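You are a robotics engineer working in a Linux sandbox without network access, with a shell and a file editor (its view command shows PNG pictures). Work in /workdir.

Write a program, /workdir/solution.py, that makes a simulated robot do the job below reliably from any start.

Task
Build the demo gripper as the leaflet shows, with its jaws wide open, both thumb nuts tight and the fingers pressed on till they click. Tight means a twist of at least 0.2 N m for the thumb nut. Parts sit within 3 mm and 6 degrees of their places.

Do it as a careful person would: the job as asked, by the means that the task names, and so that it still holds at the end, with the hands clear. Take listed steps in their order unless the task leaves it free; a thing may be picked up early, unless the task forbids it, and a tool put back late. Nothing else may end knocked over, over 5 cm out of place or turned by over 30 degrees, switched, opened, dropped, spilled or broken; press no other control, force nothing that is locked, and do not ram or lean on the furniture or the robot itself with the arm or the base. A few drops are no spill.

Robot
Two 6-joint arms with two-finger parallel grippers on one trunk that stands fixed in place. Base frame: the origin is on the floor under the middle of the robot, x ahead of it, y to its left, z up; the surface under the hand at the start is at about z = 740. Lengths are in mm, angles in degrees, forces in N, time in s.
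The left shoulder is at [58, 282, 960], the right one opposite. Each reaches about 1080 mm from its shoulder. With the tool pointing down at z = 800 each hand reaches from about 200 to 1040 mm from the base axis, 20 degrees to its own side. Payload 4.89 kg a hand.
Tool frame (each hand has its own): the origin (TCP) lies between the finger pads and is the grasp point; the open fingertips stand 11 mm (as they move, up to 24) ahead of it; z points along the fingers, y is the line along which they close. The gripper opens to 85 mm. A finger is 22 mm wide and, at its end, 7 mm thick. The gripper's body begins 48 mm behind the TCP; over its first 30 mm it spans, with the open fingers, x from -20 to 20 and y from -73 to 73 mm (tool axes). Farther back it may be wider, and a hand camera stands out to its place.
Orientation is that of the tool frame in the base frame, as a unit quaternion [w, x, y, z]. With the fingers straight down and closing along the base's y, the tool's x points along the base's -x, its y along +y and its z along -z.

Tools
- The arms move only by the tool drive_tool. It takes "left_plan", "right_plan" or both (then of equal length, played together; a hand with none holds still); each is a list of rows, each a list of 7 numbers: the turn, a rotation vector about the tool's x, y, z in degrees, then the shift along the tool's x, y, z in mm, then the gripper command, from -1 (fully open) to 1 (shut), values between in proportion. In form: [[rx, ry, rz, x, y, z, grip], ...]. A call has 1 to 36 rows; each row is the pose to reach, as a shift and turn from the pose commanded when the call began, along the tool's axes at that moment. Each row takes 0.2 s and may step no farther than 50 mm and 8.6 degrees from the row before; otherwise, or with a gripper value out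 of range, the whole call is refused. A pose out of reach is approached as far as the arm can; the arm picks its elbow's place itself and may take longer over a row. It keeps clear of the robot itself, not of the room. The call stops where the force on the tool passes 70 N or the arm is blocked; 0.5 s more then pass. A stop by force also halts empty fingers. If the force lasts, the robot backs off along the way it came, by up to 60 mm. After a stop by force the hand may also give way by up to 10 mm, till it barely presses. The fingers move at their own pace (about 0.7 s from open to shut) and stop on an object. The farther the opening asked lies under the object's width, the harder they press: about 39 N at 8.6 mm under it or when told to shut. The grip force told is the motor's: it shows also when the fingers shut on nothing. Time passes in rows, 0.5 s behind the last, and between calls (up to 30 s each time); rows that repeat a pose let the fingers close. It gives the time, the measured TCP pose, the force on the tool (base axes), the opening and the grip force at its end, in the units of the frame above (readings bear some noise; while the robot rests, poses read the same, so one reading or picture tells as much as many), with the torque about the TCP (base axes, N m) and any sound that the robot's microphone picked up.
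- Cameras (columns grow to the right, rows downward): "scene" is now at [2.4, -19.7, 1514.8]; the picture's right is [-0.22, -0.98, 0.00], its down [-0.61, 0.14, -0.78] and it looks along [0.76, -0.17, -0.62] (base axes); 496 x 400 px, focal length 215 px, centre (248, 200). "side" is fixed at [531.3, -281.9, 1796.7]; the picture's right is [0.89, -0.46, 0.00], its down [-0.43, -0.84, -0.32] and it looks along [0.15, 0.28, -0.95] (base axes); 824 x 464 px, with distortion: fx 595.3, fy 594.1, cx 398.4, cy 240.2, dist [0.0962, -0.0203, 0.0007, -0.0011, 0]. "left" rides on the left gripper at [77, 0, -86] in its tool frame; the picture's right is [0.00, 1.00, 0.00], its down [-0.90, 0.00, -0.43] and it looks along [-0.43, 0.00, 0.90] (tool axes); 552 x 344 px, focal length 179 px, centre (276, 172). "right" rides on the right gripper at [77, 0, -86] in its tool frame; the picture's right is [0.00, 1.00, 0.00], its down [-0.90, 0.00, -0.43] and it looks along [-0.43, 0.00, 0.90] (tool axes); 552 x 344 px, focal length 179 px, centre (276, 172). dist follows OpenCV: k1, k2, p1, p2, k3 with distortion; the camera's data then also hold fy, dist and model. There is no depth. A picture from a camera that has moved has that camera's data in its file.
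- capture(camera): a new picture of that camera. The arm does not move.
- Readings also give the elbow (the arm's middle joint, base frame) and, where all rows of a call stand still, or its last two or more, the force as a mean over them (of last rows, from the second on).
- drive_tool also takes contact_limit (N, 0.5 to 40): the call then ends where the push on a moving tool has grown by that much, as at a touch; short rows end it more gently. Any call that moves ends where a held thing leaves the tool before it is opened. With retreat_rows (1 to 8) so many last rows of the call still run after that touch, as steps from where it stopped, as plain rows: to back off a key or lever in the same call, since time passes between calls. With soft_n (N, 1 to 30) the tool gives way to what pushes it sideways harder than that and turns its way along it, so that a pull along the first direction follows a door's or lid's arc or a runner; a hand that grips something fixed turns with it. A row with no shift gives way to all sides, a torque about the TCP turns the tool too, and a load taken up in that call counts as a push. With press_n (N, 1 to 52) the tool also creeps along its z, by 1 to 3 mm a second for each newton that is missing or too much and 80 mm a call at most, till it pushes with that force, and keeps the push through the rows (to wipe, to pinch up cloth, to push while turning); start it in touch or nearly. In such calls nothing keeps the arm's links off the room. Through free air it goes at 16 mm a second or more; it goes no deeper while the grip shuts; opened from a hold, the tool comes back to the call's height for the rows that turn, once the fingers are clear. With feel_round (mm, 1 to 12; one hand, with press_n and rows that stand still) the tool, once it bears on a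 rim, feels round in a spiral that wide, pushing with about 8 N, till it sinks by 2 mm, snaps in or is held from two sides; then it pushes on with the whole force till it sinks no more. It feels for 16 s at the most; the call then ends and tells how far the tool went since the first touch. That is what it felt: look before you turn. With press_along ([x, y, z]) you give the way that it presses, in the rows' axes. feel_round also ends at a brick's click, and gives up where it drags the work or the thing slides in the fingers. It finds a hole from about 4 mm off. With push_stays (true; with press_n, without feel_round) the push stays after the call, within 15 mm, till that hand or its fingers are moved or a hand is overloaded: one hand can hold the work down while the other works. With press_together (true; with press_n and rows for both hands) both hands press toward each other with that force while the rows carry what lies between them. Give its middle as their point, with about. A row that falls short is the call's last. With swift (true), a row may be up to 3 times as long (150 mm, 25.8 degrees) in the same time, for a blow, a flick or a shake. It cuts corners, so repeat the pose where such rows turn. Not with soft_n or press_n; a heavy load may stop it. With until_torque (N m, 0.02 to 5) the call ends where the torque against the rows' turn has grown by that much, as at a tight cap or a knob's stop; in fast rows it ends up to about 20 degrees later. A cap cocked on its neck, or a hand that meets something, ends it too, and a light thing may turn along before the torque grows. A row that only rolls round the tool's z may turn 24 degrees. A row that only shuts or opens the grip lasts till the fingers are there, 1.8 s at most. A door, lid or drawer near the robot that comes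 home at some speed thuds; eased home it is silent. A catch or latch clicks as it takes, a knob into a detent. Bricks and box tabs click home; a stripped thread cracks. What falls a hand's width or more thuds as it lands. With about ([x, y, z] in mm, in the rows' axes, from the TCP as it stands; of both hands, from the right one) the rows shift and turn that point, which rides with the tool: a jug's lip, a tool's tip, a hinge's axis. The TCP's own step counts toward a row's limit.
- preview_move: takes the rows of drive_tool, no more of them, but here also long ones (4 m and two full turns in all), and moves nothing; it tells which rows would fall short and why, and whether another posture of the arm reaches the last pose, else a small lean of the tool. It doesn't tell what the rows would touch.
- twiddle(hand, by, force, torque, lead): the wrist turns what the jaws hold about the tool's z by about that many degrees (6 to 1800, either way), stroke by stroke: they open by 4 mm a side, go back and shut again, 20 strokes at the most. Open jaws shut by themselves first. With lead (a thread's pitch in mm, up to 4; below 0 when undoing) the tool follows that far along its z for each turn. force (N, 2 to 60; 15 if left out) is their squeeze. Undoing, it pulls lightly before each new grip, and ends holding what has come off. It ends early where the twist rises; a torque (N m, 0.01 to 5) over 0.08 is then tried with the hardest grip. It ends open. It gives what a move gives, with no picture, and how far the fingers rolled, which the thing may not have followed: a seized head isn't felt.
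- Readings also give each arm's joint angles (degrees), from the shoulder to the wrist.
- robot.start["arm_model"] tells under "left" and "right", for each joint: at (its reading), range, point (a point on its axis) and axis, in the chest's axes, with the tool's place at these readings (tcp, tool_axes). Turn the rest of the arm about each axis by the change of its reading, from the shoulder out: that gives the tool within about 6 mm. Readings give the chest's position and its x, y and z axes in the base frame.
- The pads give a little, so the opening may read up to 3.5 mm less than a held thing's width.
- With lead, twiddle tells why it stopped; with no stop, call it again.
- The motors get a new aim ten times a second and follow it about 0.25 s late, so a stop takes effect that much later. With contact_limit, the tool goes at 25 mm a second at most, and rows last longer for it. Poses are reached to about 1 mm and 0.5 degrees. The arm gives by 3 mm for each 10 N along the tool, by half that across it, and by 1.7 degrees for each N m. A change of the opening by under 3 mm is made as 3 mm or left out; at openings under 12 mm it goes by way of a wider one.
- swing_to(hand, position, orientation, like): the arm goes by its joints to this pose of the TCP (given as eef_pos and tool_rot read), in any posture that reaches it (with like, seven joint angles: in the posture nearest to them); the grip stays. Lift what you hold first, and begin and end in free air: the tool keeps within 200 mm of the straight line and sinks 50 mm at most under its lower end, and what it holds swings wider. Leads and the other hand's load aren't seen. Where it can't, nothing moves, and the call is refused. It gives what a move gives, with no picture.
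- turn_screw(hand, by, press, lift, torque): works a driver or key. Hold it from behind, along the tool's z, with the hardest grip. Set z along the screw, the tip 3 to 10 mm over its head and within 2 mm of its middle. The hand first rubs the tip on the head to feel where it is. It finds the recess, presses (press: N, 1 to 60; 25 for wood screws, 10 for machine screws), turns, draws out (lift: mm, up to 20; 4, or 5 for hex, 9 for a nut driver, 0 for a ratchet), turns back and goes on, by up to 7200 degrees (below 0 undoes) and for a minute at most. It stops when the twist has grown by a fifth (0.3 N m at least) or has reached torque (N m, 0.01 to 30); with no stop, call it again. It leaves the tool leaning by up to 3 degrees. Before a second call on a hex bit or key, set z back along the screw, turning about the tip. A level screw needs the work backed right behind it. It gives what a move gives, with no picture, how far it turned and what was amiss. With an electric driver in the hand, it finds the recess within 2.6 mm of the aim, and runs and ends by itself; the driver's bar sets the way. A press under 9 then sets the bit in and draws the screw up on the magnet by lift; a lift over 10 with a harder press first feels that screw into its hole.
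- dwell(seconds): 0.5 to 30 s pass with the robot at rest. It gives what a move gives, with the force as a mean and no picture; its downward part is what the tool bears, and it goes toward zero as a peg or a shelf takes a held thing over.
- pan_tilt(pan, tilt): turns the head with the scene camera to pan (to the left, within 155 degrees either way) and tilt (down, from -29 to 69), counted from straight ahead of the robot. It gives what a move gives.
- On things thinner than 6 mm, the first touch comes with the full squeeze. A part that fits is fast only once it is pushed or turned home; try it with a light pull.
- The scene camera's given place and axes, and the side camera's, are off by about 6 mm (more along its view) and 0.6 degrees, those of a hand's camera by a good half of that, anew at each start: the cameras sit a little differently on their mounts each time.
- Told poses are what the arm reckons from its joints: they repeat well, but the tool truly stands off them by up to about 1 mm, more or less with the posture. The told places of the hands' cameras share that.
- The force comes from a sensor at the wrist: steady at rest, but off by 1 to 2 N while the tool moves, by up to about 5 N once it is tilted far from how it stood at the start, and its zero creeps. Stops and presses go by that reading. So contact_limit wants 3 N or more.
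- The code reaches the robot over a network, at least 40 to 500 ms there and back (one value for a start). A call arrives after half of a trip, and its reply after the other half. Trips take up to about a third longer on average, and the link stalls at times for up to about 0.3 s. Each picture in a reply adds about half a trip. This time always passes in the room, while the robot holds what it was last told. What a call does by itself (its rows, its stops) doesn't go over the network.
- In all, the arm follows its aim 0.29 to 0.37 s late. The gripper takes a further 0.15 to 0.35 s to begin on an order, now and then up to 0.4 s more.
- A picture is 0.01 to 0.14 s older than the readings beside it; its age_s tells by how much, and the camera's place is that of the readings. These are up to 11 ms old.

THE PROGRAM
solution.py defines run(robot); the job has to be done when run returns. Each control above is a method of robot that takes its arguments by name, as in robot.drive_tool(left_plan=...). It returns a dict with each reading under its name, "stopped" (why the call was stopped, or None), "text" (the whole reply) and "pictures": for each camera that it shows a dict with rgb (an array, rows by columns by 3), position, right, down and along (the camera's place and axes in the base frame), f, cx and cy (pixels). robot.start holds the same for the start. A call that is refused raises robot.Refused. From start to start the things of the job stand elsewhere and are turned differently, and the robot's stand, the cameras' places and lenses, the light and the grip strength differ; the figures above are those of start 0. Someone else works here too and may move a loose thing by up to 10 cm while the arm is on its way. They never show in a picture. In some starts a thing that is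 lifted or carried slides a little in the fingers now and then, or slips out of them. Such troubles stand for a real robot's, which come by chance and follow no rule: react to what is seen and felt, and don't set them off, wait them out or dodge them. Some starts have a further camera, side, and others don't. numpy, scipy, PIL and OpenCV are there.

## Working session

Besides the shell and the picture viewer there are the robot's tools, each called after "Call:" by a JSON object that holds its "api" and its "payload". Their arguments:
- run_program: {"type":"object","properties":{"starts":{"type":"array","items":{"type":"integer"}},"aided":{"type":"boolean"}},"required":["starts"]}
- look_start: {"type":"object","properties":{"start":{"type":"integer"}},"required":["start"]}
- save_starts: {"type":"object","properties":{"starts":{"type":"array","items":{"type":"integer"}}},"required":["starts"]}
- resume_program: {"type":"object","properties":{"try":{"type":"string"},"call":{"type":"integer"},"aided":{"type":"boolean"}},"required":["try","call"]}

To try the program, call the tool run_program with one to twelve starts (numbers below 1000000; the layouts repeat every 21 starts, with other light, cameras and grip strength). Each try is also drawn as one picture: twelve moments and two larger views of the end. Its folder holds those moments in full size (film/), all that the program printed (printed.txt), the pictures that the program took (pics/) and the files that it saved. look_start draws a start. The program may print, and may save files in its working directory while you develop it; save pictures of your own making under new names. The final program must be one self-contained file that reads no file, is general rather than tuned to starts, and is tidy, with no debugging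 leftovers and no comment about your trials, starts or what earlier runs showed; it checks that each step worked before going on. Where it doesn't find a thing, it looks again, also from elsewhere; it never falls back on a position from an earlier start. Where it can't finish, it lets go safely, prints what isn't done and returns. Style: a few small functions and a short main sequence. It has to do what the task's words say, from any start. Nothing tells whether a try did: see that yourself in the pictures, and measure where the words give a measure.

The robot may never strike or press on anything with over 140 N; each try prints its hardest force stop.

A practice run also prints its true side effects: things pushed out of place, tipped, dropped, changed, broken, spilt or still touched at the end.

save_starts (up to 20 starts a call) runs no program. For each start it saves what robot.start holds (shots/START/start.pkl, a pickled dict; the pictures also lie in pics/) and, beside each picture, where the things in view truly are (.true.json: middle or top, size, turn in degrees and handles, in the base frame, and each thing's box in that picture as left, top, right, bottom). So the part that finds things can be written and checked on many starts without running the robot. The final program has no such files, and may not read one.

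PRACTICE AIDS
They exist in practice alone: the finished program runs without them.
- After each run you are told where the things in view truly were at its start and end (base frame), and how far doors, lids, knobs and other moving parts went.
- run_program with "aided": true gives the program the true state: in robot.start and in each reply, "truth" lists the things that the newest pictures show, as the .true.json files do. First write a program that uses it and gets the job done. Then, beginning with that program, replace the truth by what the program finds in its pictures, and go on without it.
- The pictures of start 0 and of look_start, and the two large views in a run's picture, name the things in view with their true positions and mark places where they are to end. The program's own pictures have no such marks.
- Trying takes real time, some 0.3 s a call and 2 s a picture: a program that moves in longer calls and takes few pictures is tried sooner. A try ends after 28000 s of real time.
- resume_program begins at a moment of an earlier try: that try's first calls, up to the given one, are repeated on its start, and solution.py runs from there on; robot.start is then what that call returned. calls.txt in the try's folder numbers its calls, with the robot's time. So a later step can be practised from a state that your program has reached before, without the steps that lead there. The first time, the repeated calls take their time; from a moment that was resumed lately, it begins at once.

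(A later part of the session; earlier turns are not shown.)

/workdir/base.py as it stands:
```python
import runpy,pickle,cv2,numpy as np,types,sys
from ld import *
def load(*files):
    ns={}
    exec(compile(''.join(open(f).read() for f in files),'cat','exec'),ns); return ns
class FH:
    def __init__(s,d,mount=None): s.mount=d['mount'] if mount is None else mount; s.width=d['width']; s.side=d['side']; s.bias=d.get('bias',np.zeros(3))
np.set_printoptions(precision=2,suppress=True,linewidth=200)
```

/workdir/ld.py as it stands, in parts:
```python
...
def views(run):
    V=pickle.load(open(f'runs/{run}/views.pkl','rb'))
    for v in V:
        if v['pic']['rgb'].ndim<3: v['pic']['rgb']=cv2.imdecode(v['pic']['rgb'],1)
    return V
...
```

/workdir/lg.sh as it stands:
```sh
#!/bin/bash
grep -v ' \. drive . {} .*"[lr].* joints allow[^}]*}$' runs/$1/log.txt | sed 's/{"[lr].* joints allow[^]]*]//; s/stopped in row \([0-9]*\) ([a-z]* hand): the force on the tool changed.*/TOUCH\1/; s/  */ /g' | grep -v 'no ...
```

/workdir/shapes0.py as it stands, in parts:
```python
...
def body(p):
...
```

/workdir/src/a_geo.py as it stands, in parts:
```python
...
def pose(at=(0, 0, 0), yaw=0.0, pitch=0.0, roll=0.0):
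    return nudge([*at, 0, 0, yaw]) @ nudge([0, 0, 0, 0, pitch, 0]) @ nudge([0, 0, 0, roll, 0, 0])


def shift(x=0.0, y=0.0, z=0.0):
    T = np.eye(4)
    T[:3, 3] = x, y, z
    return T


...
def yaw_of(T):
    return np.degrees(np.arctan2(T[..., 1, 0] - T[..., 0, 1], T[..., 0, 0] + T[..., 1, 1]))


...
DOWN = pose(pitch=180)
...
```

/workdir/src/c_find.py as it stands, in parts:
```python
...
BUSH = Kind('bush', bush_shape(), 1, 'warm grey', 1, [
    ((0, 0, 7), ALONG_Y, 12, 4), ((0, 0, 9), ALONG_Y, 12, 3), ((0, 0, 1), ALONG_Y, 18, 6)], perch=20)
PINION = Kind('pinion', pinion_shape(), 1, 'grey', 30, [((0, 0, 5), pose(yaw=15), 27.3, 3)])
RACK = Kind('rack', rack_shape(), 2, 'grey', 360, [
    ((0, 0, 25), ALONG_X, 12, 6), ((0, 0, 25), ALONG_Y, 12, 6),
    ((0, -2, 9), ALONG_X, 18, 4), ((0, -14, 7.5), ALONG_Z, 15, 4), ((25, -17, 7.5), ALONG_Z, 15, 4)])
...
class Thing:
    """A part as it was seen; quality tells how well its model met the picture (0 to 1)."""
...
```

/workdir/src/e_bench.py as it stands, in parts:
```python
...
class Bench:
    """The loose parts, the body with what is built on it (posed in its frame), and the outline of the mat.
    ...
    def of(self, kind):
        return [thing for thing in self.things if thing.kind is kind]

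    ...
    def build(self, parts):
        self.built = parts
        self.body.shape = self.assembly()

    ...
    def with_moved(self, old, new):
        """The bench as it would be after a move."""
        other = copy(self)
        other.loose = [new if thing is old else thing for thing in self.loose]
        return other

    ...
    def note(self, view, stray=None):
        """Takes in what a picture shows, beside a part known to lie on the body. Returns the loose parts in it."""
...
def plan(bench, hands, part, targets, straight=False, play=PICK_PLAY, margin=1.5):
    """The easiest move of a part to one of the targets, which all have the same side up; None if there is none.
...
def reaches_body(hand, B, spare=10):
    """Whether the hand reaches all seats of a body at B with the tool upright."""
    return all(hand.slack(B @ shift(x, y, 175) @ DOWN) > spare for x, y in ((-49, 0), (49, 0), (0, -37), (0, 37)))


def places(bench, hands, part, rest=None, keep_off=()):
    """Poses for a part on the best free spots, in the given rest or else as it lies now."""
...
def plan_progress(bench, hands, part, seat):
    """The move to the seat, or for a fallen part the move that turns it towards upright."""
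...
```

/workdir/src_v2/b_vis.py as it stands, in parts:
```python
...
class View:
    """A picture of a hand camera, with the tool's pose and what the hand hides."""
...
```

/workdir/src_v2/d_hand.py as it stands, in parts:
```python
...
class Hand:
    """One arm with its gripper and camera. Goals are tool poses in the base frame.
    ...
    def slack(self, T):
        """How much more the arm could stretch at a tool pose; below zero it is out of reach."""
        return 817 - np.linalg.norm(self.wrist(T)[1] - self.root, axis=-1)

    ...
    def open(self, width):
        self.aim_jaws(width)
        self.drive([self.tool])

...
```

```bash
cd /workdir; cat p1.py; cat > p4.py <<'EOF'
from p1 import *
V=views('018_start84')
v=V[-3]; print(v['body'], v['built'])
b=Bench(); 
class R: start=pickle.load(open('shots/0/start.pkl','rb'))
hands=[Hand(R,x) for x in ('left','right')]
for d in V[:12]:
    b.note(View(d['pic'],FH(d)))
print(b.mat)
b.body.pose=v['body']; b.build([Thing(BUSH,shift(z=47)),Thing(PINION,shift(z=49))])
b.loose=[t for t in b.loose if t.kind not in (BUSH,PINION)]
for t in b.loose: print(t.kind.name,t.pose[:3,3],yaw_of(t.pose))
p=min(b.of(RACK),key=lambda t:t.pose[0,3])
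seat=shift(-49.2,0,45)
for h in hands: print(h.side,reaches_body(h,b.body.pose), h.slack(b.body.pose@seat@shift(z=100)@DOWN), h.slack(p.pose@shift(z=165)@DOWN))
print(plan_progress(b,hands,p,seat))
T=places(b,hands,p,np.eye(4)); print(len(T), T[::18,:3,3])
for t in T[::5]:
    m=plan(b,hands,p,t[None]); moved=Thing(RACK,t)
    print(t[:2,3],round(yaw_of(t)),bool(m),bool(plan_progress(b.with_moved(p,moved),hands,moved,seat)))
pickle.dump((b.mat,),open('v/mat84.pkl','wb'))
EOF
python3 p4.py
```

```text
from base import *
import time,json,sys
globals().update(load('src/a_geo.py','src/b_vis.py','src/c_find.py','src/d_hand.py','src/e_bench.py'))
NAMES = {'gripper body':BODY,'flanged bush':BUSH,'pinion gear':PINION,'jaw rack':RACK,'gripper cover':COVER,'thumb nut':NUT,'gripper finger':FINGER}
class R: pass
def setup(s):
    R.start=pickle.load(open(f'shots/{s}/start.pkl','rb')); hands=[Hand(R,x) for x in('left','right')]
    th={}
    for f in glob.glob(f'shots/{s}/pics/*.true.json')+glob.glob(f'shots/{s+21}/pics/*.true.json'):
        for t in json.load(open(f))['things']:
            if t['name'] in NAMES: th[(t['name'],tuple(t['centre']))]=t
    b=Bench()
    for t in th.values():
        k=NAMES[t['name']]; T=pose((*t['centre'][:2],TABLE),t['yaw'])@shift(*{'rack':(-25,7),'finger':(-1.5,0)}.get(k.name,(0,0)))
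        if any(apart(T,o.pose)<5 for o in b.things): continue
        if k is BODY: b.body=Thing(k,T)
        else: b.loose.append(Thing(k,T))
    b.mat=np.array([(590,-520),(1050,-520),(1050,520),(590,520)],np.float32)
    return b,hands
SEATS=[(BUSH,shift(z=47)),(PINION,shift(z=49)),(RACK,pose((-49,0,45))),(RACK,pose((49,0,45),180)),(COVER,shift(z=60)),(NUT,shift(0,37.1,65)),(NUT,shift(0,-37.1,65)),(FINGER,pose((-49,0,65.5))),(FINGER,pose((49,0,65.5),180))]
def D(m): 
    a=m.part.pose@m.grasp; c=m.target@m.grasp
    return f"{m.hand.side[0]}{180-tilt_of(a):.0f}/{180-tilt_of(c):.0f}"
def job(b,hands,k,S,p):
    out=[]
    for i in range(8):
        m=next_move(b,hands,p,S)
        if not m: out.append(k.name+' NONE'); break
        if m.final: out.append(m.hand.side[0]); break
        out.append(f"{m.part.kind.name}:{D(m)}:{apart(m.part.pose,m.target):.0f}"); m.part.pose=m.target
        if m.part.kind.turn_between(m.target,m.part.kind.perch)<1: m.part.pose=pose((*m.target[:2,3],TABLE),yaw_of(m.target))
    b.loose.remove(p); return out
if __name__=='__main__':
  for s in range(21):
    b,hands=setup(s); t0=time.time(); out=[]
    for k,S in SEATS:
        out+=job(b,hands,k,S,b.of(k)[-1]) if b.of(k) else ['-']
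        b.built.append(Thing(k,S)); b.body.shape=b.assembly()
    print(s,' '.join(out),round(time.time()-t0,1),flush=True)
[[  0.36  -0.93   0.   685.98]
 [  0.93   0.36   0.   -53.48]
 [  0.     0.     1.   740.  ]
 [  0.     0.     0.     1.  ]] [('bush', array([[ 1.,  0.,  0.,  0.],
       [ 0.,  1.,  0.,  0.],
       [ 0.,  0.,  1., 47.],
       [ 0.,  0.,  0.,  1.]])), ('pinion', array([[ 1.  ,  0.04,  0.  ,  0.  ],
       [-0.04,  1.  ,  0.  , -0.  ],
       [ 0.  ,  0.  ,  1.  , 49.  ],
       [ 0.  ,  0.  ,  0.  ,  1.  ]]))]
[[1124.3  -331.85]
 [1121.33  480.46]
 [1121.17  482.94]
 [1120.86  487.84]
 [1120.55  492.66]
 [1119.23  513.36]
 [1118.95  517.76]
 [1114.68  524.23]
 [1106.45  536.72]
 [1099.87  546.68]
 [1088.65  563.7 ]
 [1085.66  568.23]
 [1066.79  568.26]
 [ 971.3   568.38]
 [ 822.84  568.57]
 [ 617.97  568.84]
 [ 617.71  567.94]
 [ 617.3   562.49]
 [ 612.04  165.71]
 [ 608.33 -280.05]
 [ 616.98 -566.01]
 [ 617.25 -566.91]
 [ 617.51 -567.8 ]
 [ 618.68 -567.79]
 [ 623.36 -567.76]
 [ 628.05 -567.74]
 [ 670.16 -567.51]
 [ 739.09 -567.13]
 [ 882.44 -566.35]
 [ 995.16 -565.73]
 [1026.48 -565.56]
 [1049.66 -565.44]
 [1057.77 -565.39]
 [1076.31 -565.29]
 [1079.78 -565.27]
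 [1080.36 -564.38]
 [1081.53 -562.59]
 [1087.5  -553.45]
 [1102.76 -530.06]
 [1110.24 -518.59]
 [1115.18 -511.02]
 [1115.9  -509.92]
 [1116.49 -501.  ]
 [1116.95 -494.11]
 [1117.11 -491.77]]
nut [ 753.52 -339.8   740.  ] 0.0
finger [876.48  48.3  740.  ] 140.48582401492723
rack [847.59 -13.15 740.  ] -114.88386864598554
cover [804.05 223.53 740.  ] 11.030379459625657
rack [674.66 137.29 740.  ] -132.69150272691584
finger [ 830.82 -120.1   740.  ] 161.47805236082064
nut [ 881.93 -183.9   740.  ] 0.0
left True 108.37652443843376 223.60799855297216
right True 218.71834649602806 74.27718020554687
Move(hand=<Hand object at 0x7faa76bbc590>, part=<Thing object at 0x7faa76fda890>, grasp=array([[-0.  ,  1.  ,  0.  , -0.  ],
       [ 1.  ,  0.  ,  0.  , -0.  ],
       [ 0.  ,  0.  , -1.  , 43.38],
       [ 0.  ,  0.  ,  0.  ,  1.  ]]), width=12, play=14, target=array([[  0.36,  -0.93,   0.  , 668.39],
       [  0.93,   0.36,   0.  , -99.43],
       [  0.  ,   0.  ,   1.  , 785.  ],
       [  0.  ,   0.  ,   0.  ,   1.  ]]), final=True)
144 [[674.9  126.95 740.  ]
 [654.9  126.95 740.  ]
 [654.9  146.95 740.  ]
 [694.9  106.95 740.  ]
 [674.9  106.95 740.  ]
 [654.9  106.95 740.  ]
 [714.9  106.95 740.  ]
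 [654.9  166.95 740.  ]]
[674.9  126.95] 0 True True
[697.51  94.07] 100 True True
[725.96 122.05] -160 True True
[693.47 145.21] -60 True True
[656.3  109.19] 40 True True
[694.76  98.54] 140 True True
[698.57 138.26] -120 True True
[658.79 135.12] -20 True True
[668.8  116.49] 80 True True
[705.1  133.05] 180 True True
[682.49 165.93] -80 True True
[694.04  97.95] 20 True True
[726.53  74.79] 120 True True
[743.7  110.81] -140 True True
[705.24 121.46] -40 True True
[681.43  81.74] 60 True True
[721.21  84.88] 160 True True
[711.2  123.51] -100 True True
[654.9  106.95] 0 True True
[677.51  74.07] 100 True True
[705.96 102.05] -160 True True
[673.47 125.21] -60 True True
[716.3   89.19] 40 True True
[754.76  78.54] 140 True True
[758.57 118.26] -120 True True
[718.79 115.12] -20 True True
[668.8  136.49] 80 True True
[705.1  153.05] 180 True True
[682.49 185.93] -80 True True
```

```bash
cd /workdir; ./lg.sh 018_start87 | grep -v -- '-> (<\|look view[0-9]* . \[[^T]*$' | cut -c1-330 | sed -n 20,150p
```

```text
 105.7 #38 install . bush 1
 105.7 #38 locate . bush
 111.2 #40 -> True <body [863.4 -106.2 740.0] r[ 0. 0. -0.3] q0.61> 
 111.2 #40 -> <bush [807.5 4.1 740.0] r[0. 0. 0.] q0.72> 
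 111.2 #40 -> Move(right <body [863.4 -106.2 740.0] r[ 0. 0. -0.3] q0.61> w58+14 lean 0/0 twist -13/-11 G[-28.0 0.0 45.4] r[ -0. -180. -0.] -> [843.4 -146.2 740.0] r[ 0. 0. -0.3] False) 
 115.8 #42 prefit [0.1 0.1 0.0] r[0. 0. 0.2] 0.59
 120.2 #44 . drive r {'contact_limit': 8} at [835.4, -105.5, 784.3] F [0.0, -0.4, 0.0] M [0.08, 0.01, 0.01] w 72.4 g 0.0 
 122.5 #45 slide_body . Move(right <body [863.5 -106.2 740.0] r[ 0. 0. -0.1] q0.61> w58+14 lean 0/0 twist -13/-11 G[-28.0 0.0 45.4] r[ -0. -180. -0.] -> [843.4 -146.2 740.0] r[ 0. 0. -0.3] False)
 128.1 #48 check_body .
 130.2 #50 -> True <body [843.9 -144.9 740.0] r[0. 0. 0.3] q0.60> 
 130.2 #50 look_round .
 149.7 #58 -> True <body [844.0 -144.5 740.0] r[0. 0. 0.2] q0.62> 
 149.7 #58 -> (view19, view20, view21, view22) 
 149.7 #58 keep_album
 149.7 #58 -> inward 0.0 
 149.7 #58 locate . bush
 155.2 #60 -> True <body [843.7 -144.9 740.0] r[0. 0. 0.2] q0.56> 
 155.2 #60 -> <bush [807.5 4.2 740.0] r[0. 0. 0.] q0.70> 
 155.2 #60 -> Move(right <bush [807.5 4.2 740.0] r[0. 0. 0.] q0.70> w12+14 lean 0/0 twist -6/5 G[-0.0 -0.0 27.4] r[-23.5 178.5 0. ] -> [843.7 -144.9 787.0] r[0. 0. 0.2] True) 
 159.1 #62 prefit [0.1 0.1 0.0] r[0. 0. 0.] 0.64
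 162.8 #64 . drive r {'contact_limit': 8} at [807.4, 3.7, 767.0] F [0.0, 0.1, 0.6] M [0.0, 0.0, 0.02] w 26.2 g 0.1 
 164.6 #66 prefit [0.4 -0.8 0.0] r[0. 0. 0.] 0.51
 164.6 #66 mount . right bush [0.0 0.0 47.0] r[0. 0. 0.]
 168.4 #68 DROP bush after 3.8 tool z 861 from body 51
 168.4 #68 !! SETBACK the bush slipped out of the right hand
 168.4 #68 empty_hands .
 170.7 #70 install . bush 1
 170.7 #70 search_body .
 176.8 #72 look view26 r [844.5 -145.3 894.3] r[-158.8 -83.4 -0.4] TRUE bush [792.0, -61.0, 747.0] y-141.0 t108
 181.1 #74 look view27 r [842.9 -145.2 893.3] r[ -54.2 -171.5 0.5] TRUE bush [792.0, -61.0, 747.0] y-141.0 t108
 185.4 #76 look view28 r [843.4 -145.4 893.4] r[-83. 159.5 0.2] TRUE bush [792.0, -61.0, 747.0] y-141.0 t108
 189.7 #78 look view29 r [844.0 -145.6 895.2] r[171.7 -53.9 -0.1] TRUE bush [792.0, -61.0, 747.0] y-141.0 t108
 189.7 #78 -> True <body [844.0 -144.6 740.0] r[0. 0. 0.2] q0.61> 
 189.7 #78 search
 189.7 #78 -> 
 189.7 #78 -> True <body [844.2 -144.4 740.0] r[0. 0. 0.1] q0.62> 
 189.7 #78 -> True <body [843.7 -144.6 740.0] r[0. 0. 0.2] q0.61> 
 189.7 #78 -> True <body [843.9 -144.9 740.0] r[0. 0. 0.4] q0.62> 
 189.7 #78 -> True <body [844.3 -144.4 740.0] r[0. 0. 0.1] q0.66> 
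 189.7 #78 keep_album
 189.7 #78 -> inward 0.0 
 189.7 #78 locate . bush
 203.6 #80 look view30 r [794.3 -62.1 862.2] r[ 26.3 -177.9 0.5] TRUE bush [792.0, -61.0, 747.0] y-141.0 t108
 203.6 #80 -> True <body [844.0 -144.7 740.0] r[0. 0. 0.] q0.66> 
 203.6 #80 examine . right <bush [797.0 -64.9 749.0] r[-117.9 -10.7 66.3] q0.74>
 209.7 #82 look view31 r [793.2 -62.5 862.0] r[-107.7 -144.1 -0.1] TRUE bush [792.0, -61.0, 747.0] y-141.0 t108
 214.0 #84 look view32 r [792.8 -62.0 862.7] r[-25.7 178. 0.1] TRUE bush [792.0, -61.0, 747.0] y-141.0 t108
 218.4 #86 look view33 r [792.0 -61.8 862.3] r[-144.6 107.1 0.2] TRUE bush [792.0, -61.0, 747.0] y-141.0 t108
 218.4 #86 -> True 
 218.4 #86 -> <bush [796.7 -64.3 749.0] r[-118.4 -15.6 69.1] q0.64> 
 218.4 #86 -> Move(left <bush [796.7 -64.3 749.0] r[-118.4 -15.6 69.1] q0.64> w12+14 lean 25/62 twist -6/78 G[-16.7 -16.7 16.1] r[-108.2 -44.8 -94.9] -> [780.3 1.9 746.1] r[ 12.2 23.5 -143.1] False) 
 231.7 #90 look view34 l [760.8 -43.2 807.0] r[ 40.5 149.8 -9. ] TRUE bush [792.0, -61.0, 747.0] y-141.0 t108
 231.7 #90 prefit [0.2 0.3 -1.1] r[1.4 1.4 0.6] 0.7
 235.4 #92 . drive l {'contact_limit': 8} at [778.5, -53.1, 766.1] F [-2.0, -0.8, 3.2] M [0.1, 0.04, 0.04] w 25.5 g 0.0 
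 236.9 #93 !! SETBACK the bush is not between the pads as it should be
 236.9 #93 empty_hands .
 240.1 #95 check_body .
 250.7 #99 look view35 r [842.7 -143.7 893.9] r[ 15.5 -179. -0.1] TRUE bush [792.0, -61.0, 747.0] y-139.0 t107
 250.7 #99 -> True <body [843.6 -144.8 740.0] r[0. 0. 0.3] q0.61> 
 250.7 #99 install . bush 1
 250.7 #99 locate . bush
 255.1 #101 look view36 r [793.2 -61.5 862.7] r[-26.2 177.9 0. ] TRUE bush [792.0, -61.0, 747.0] y-139.0 t107
 255.1 #101 -> True <body [843.9 -144.7 740.0] r[0. 0. 0.] q0.64> 
 255.1 #101 examine . right <bush [796.4 -64.1 749.0] r[-118.2 -13. 67.6] q0.65>
 261.2 #103 look view37 r [792.7 -61.1 862.8] r[107.2 144.5 0.1] TRUE bush [792.0, -61.0, 747.0] y-139.0 t107
 265.5 #105 look view38 r [791.6 -61.3 861.8] r[ 25.4 -178.1 -0.4] TRUE bush [792.0, -61.0, 747.0] y-139.0 t107
 269.9 #107 look view39 r [791.7 -61.7 861.9] r[ 144.3 -107.4 -0. ] TRUE bush [792.0, -61.0, 747.0] y-139.0 t107
 269.9 #107 -> True 
 269.9 #107 -> <bush [797.1 -63.6 749.0] r[-118.9 -22.1 72.6] q0.60> 
 269.9 #107 -> Move(left <bush [797.1 -63.6 749.0] r[-118.9 -22.1 72.6] q0.60> w12+14 lean 25/62 twist 1/78 G[-16.7 -16.7 16.1] r[-108.2 -44.8 -94.9] -> [780.3 1.9 746.1] r[ 12.2 23.5 -143.1] False) 
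 281.4 #110 look view40 l [759.5 -46.4 807.7] r[ 32.1 151.7 -7.3] TRUE bush [792.0, -61.0, 747.0] y-139.0 t107
 281.4 #110 prefit [-0.2 0.5 -0.6] r[2.6 2.6 1.2] 0.63
 285.3 #112 . drive l {'contact_limit': 8} at [777.5, -53.9, 765.9] F [-0.8, -0.1, 1.5] M [0.05, -0.06, 0.07] w 24.8 g 0.1 
 287.4 #113 !! SETBACK the bush is not between the pads as it should be
 287.4 #113 empty_hands .
 290.7 #115 check_body .
 301.2 #119 look view41 r [844.0 -144.0 893.8] r[ 15.5 -179.1 0. ] TRUE bush [817.0, -88.0, 746.0] y-92.0 t180
 301.2 #119 -> True <body [843.8 -144.9 740.0] r[0. 0. 0.4] q0.59> 
 301.2 #119 install . bush 1
 301.2 #119 locate . bush
 305.3 #121 look view42 r [817.3 -87.6 861.4] r[-22.2 178.4 0. ] TRUE bush [817.0, -88.0, 746.0] y-92.0 t180
 305.3 #121 -> True <body [843.9 -144.8 740.0] r[0. 0. 0.1] q0.64> 
 305.3 #121 examine . right <bush [817.5 -87.9 751.2] r[-89.9 155.9 0. ] q0.91>
 311.3 #123 look view43 r [817.5 -87.8 860.6] r[109.9 142.4 0. ] TRUE bush [817.0, -88.0, 746.0] y-92.0 t180
 315.6 #125 look view44 r [817.2 -87.8 860.7] r[ 22.1 -178.6 -0.4] TRUE bush [817.0, -88.0, 746.0] y-92.0 t180
 320.0 #127 look view45 r [818.0 -88.0 860.0] r[ 142. -110.3 -0.1] TRUE bush [817.0, -88.0, 746.0] y-92.0 t180
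 320.0 #127 -> True 
 320.0 #127 -> <bush [816.8 -88.1 751.2] r[-145.6 105.8 0. ] q0.67> 
 320.0 #127 -> Move(right <rack [723.4 -77.9 740.0] r[ 0. 0. 109.4] q0.68> w12+14 lean 0/0 twist 3/2 G[-0.0 -0.0 43.4] r[-127.3 -127.3 -0. ] -> [708.8 -423.5 740.0] r[ 0. 0. 80.] False) (6.2s)
 331.9 #129 look view46 r [723.2 -78.9 828.0] r[-30.9 177.3 -0.3] TRUE bush [817.0, -88.0, 746.0] y-92.0 t180
 331.9 #129 prefit [-0.4 -0.2 0.0] r[0. 0. 0.7] 0.72
 335.9 #131 . drive r {'contact_limit': 8} at [723.0, -77.9, 781.6] F [-0.4, -0.3, 0.5] M [0.05, -0.05, 0.02] w 25.5 g 0.1 
 337.4 #133 look view47 r [723.3 -78.6 782.6] r[-31.8 177.2 0.5] TRUE bush [817.0, -88.0, 746.0] y-92.0 t180
 337.4 #133 prefit [0.2 -0.3 0.0] r[0. 0. 0.] 0.68
 337.4 #133 set_down . right [708.8 -423.5 740.0] r[ 0. 0. 80.]
 343.1 #135 look view48 r [708.0 -423.6 795.9] r[ -15.1 -179.1 -0.2] TRUE bush [817.0, -88.0, 746.0] y-92.0 t180 rack [676.0, 254.0, 759.0] y-139.0 t0 rack [720.0, -400.0, 771.0] y80.0 t0 INHAND [-0.1 0.1 0.6]
 343.1 #135 -> True [0.1 -0.9 0.7] r[ 0.1 0.3 -0.2] w11.9 
 347.1 #137 . drive r {'contact_limit': 5} at [707.9, -422.9, 781.5] F [-0.9, -0.5, 3.1] M [0.08, 0.02, 0.01] w 11.9 g 34.8 
 350.7 #139 locate . bush
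 354.2 #141 look view49 r [816.9 -87.5 861.4] r[ 22.1 -178.4 -0.3] TRUE bush [817.0, -88.0, 746.0] y-92.0 t180
 354.2 #141 -> True <body [844.0 -144.7 740.0] r[0. 0. 0.1] q0.64> 
 354.2 #141 examine . right <bush [817.1 -87.9 751.2] r[-18.8 179. 0. ] q0.80>
 360.0 #143 look view50 r [817.1 -88.1 860.4] r[109.9 142.6 0.2] TRUE bush [817.0, -88.0, 746.0] y-92.0 t180
 364.3 #145 look view51 r [817.1 -88.5 861.4] r[-21.9 178.6 -0. ] TRUE bush [817.0, -88.0, 746.0] y-92.0 t180
 368.7 #147 look view52 r [817.3 -87.4 860.3] r[ 142. -110.2 0.1] TRUE bush [817.0, -88.0, 746.0] y-92.0 t180
 368.7 #147 -> True 
 368.7 #147 -> <bush [816.8 -88.0 751.2] r[179. 18.6 -0. ] q0.66> 
 368.7 #147 -> Move(right <cover [785.8 116.7 740.0] r[ 0. 0. 130.2] q0.71> w22+14 lean 7/7 twist 13/3 G[0.0 2.4 31.0] r[123.4 123.4 -8.1] -> [820.0 -460.0 740.0] r[ 0. 0. 80.] False) (6.3s)
 380.6 #149 look view53 r [778.8 111.4 816.1] r[-59.7 162. 4.1] TRUE bush [817.0, -88.0, 746.0] y-92.0 t180
 380.6 #149 prefit [0.2 0.6 0.0] r[0. 0. 0.] 0.88
 384.4 #151 . drive r {'contact_limit': 8} at [783.7, 114.8, 771.2] F [-0.4, -0.1, 0.5] M [0.02, -0.06, 0.03] w 36.4 g 0.1 
 386.1 #153 look view54 r [783.8 114.4 772.0] r[-59.8 162.2 3.3] TRUE bush [817.0, -88.0, 746.0] y-92.0 t180
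 386.1 #153 prefit [-0.8 -0.2 0.0] r[0. 0. 0.] 0.83
 386.1 #153 set_down . right [820.0 -460.0 740.0] r[ 0. 0. 80.]
 393.4 #155 look view55 r [817.4 -459.8 782.7] r[ 14.3 172.2 -1.3] TRUE bush [817.0, -88.0, 746.0] y-92.0 t180 cover [820.0, -460.0, 761.0] y80.0 t0 INHAND [-0. 0.3 -0.3]
 393.4 #155 -> True [0.1 -0.2 -1.0] r[-0.1 -0.4 -0.2] w22.0 
 398.1 #157 . drive r {'contact_limit': 5} at [817.6, -459.4, 771.0] F [0.0, -0.6, 1.8] M [0.04, -0.1, 0.03] w 22.0 g 34.9 
 401.3 #159 locate . bush
 405.9 #161 look view56 r [817.1 -87.5 860.7] r[-22. 178.3 -0.2] TRUE bush [817.0, -88.0, 746.0] y-92.0 t180
 405.9 #161 -> True <body [844.1 -144.9 740.0] r[0. 0. 0.1] q0.63> 
 405.9 #161 examine . right <bush [817.9 -88.0 751.2] r[-180. 0.1 0. ] q0.88>
 411.4 #163 look view57 r [817.8 -87.7 861.2] r[-110.4 -142. 0.2] TRUE bush [817.0, -88.0, 746.0] y-92.0 t180
 415.8 #165 look view58 r [817.5 -88.1 860.3] r[ 22.3 -178.5 0.1] TRUE bush [817.0, -88.0, 746.0] y-92.0 t180
 420.2 #167 look view59 r [818.4 -88.1 860.1] r[-142. 110.2 -0.2] TRUE bush [817.0, -88.0, 746.0] y-92.0 t180
 420.2 #167 -> True 
 420.2 #167 -> <bush [816.8 -87.8 751.2] r[-145.6 105.8 0. ] q0.72> 
 420.2 #167 -> Move(right <body [844.1 -144.9 740.0] r[0. 0. 0.1] q0.63> w58+14 lean 7/7 twist -11/-29 G[-29.2 0.0 45.3] r[ 0. 172.5 -0. ] -> [794.1 105.1 740.0] r[0. 0. 0.1] False) (3.2s)
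 429.4 #169 look view60 r [808.2 -145.6 839.5] r[ -0.8 172.4 0.4] TRUE bush [817.0, -88.0, 746.0] y-92.0 t180
 429.4 #169 prefit [-0.3 0.1 0.0] r[0. 0. 0.2] 0.59
 433.6 #171 . drive r {'contact_limit': 8} at [814.6, -144.8, 784.2] F [-0.3, -0.5, 0.4] M [0.08, -0.04, 0.04] w 72.4 g 0.1 
 435.9 #172 slide_body . Move(right <body [843.8 -144.8 740.0] r[0. 0. 0.3] q0.63> w58+14 lean 7/7 twist -10/-29 G[-29.2 0.0 45.3] r[ 0. 172.5 -0. ] -> [794.1 105.1 740.0] r[0. 0. 0.1] False)
```

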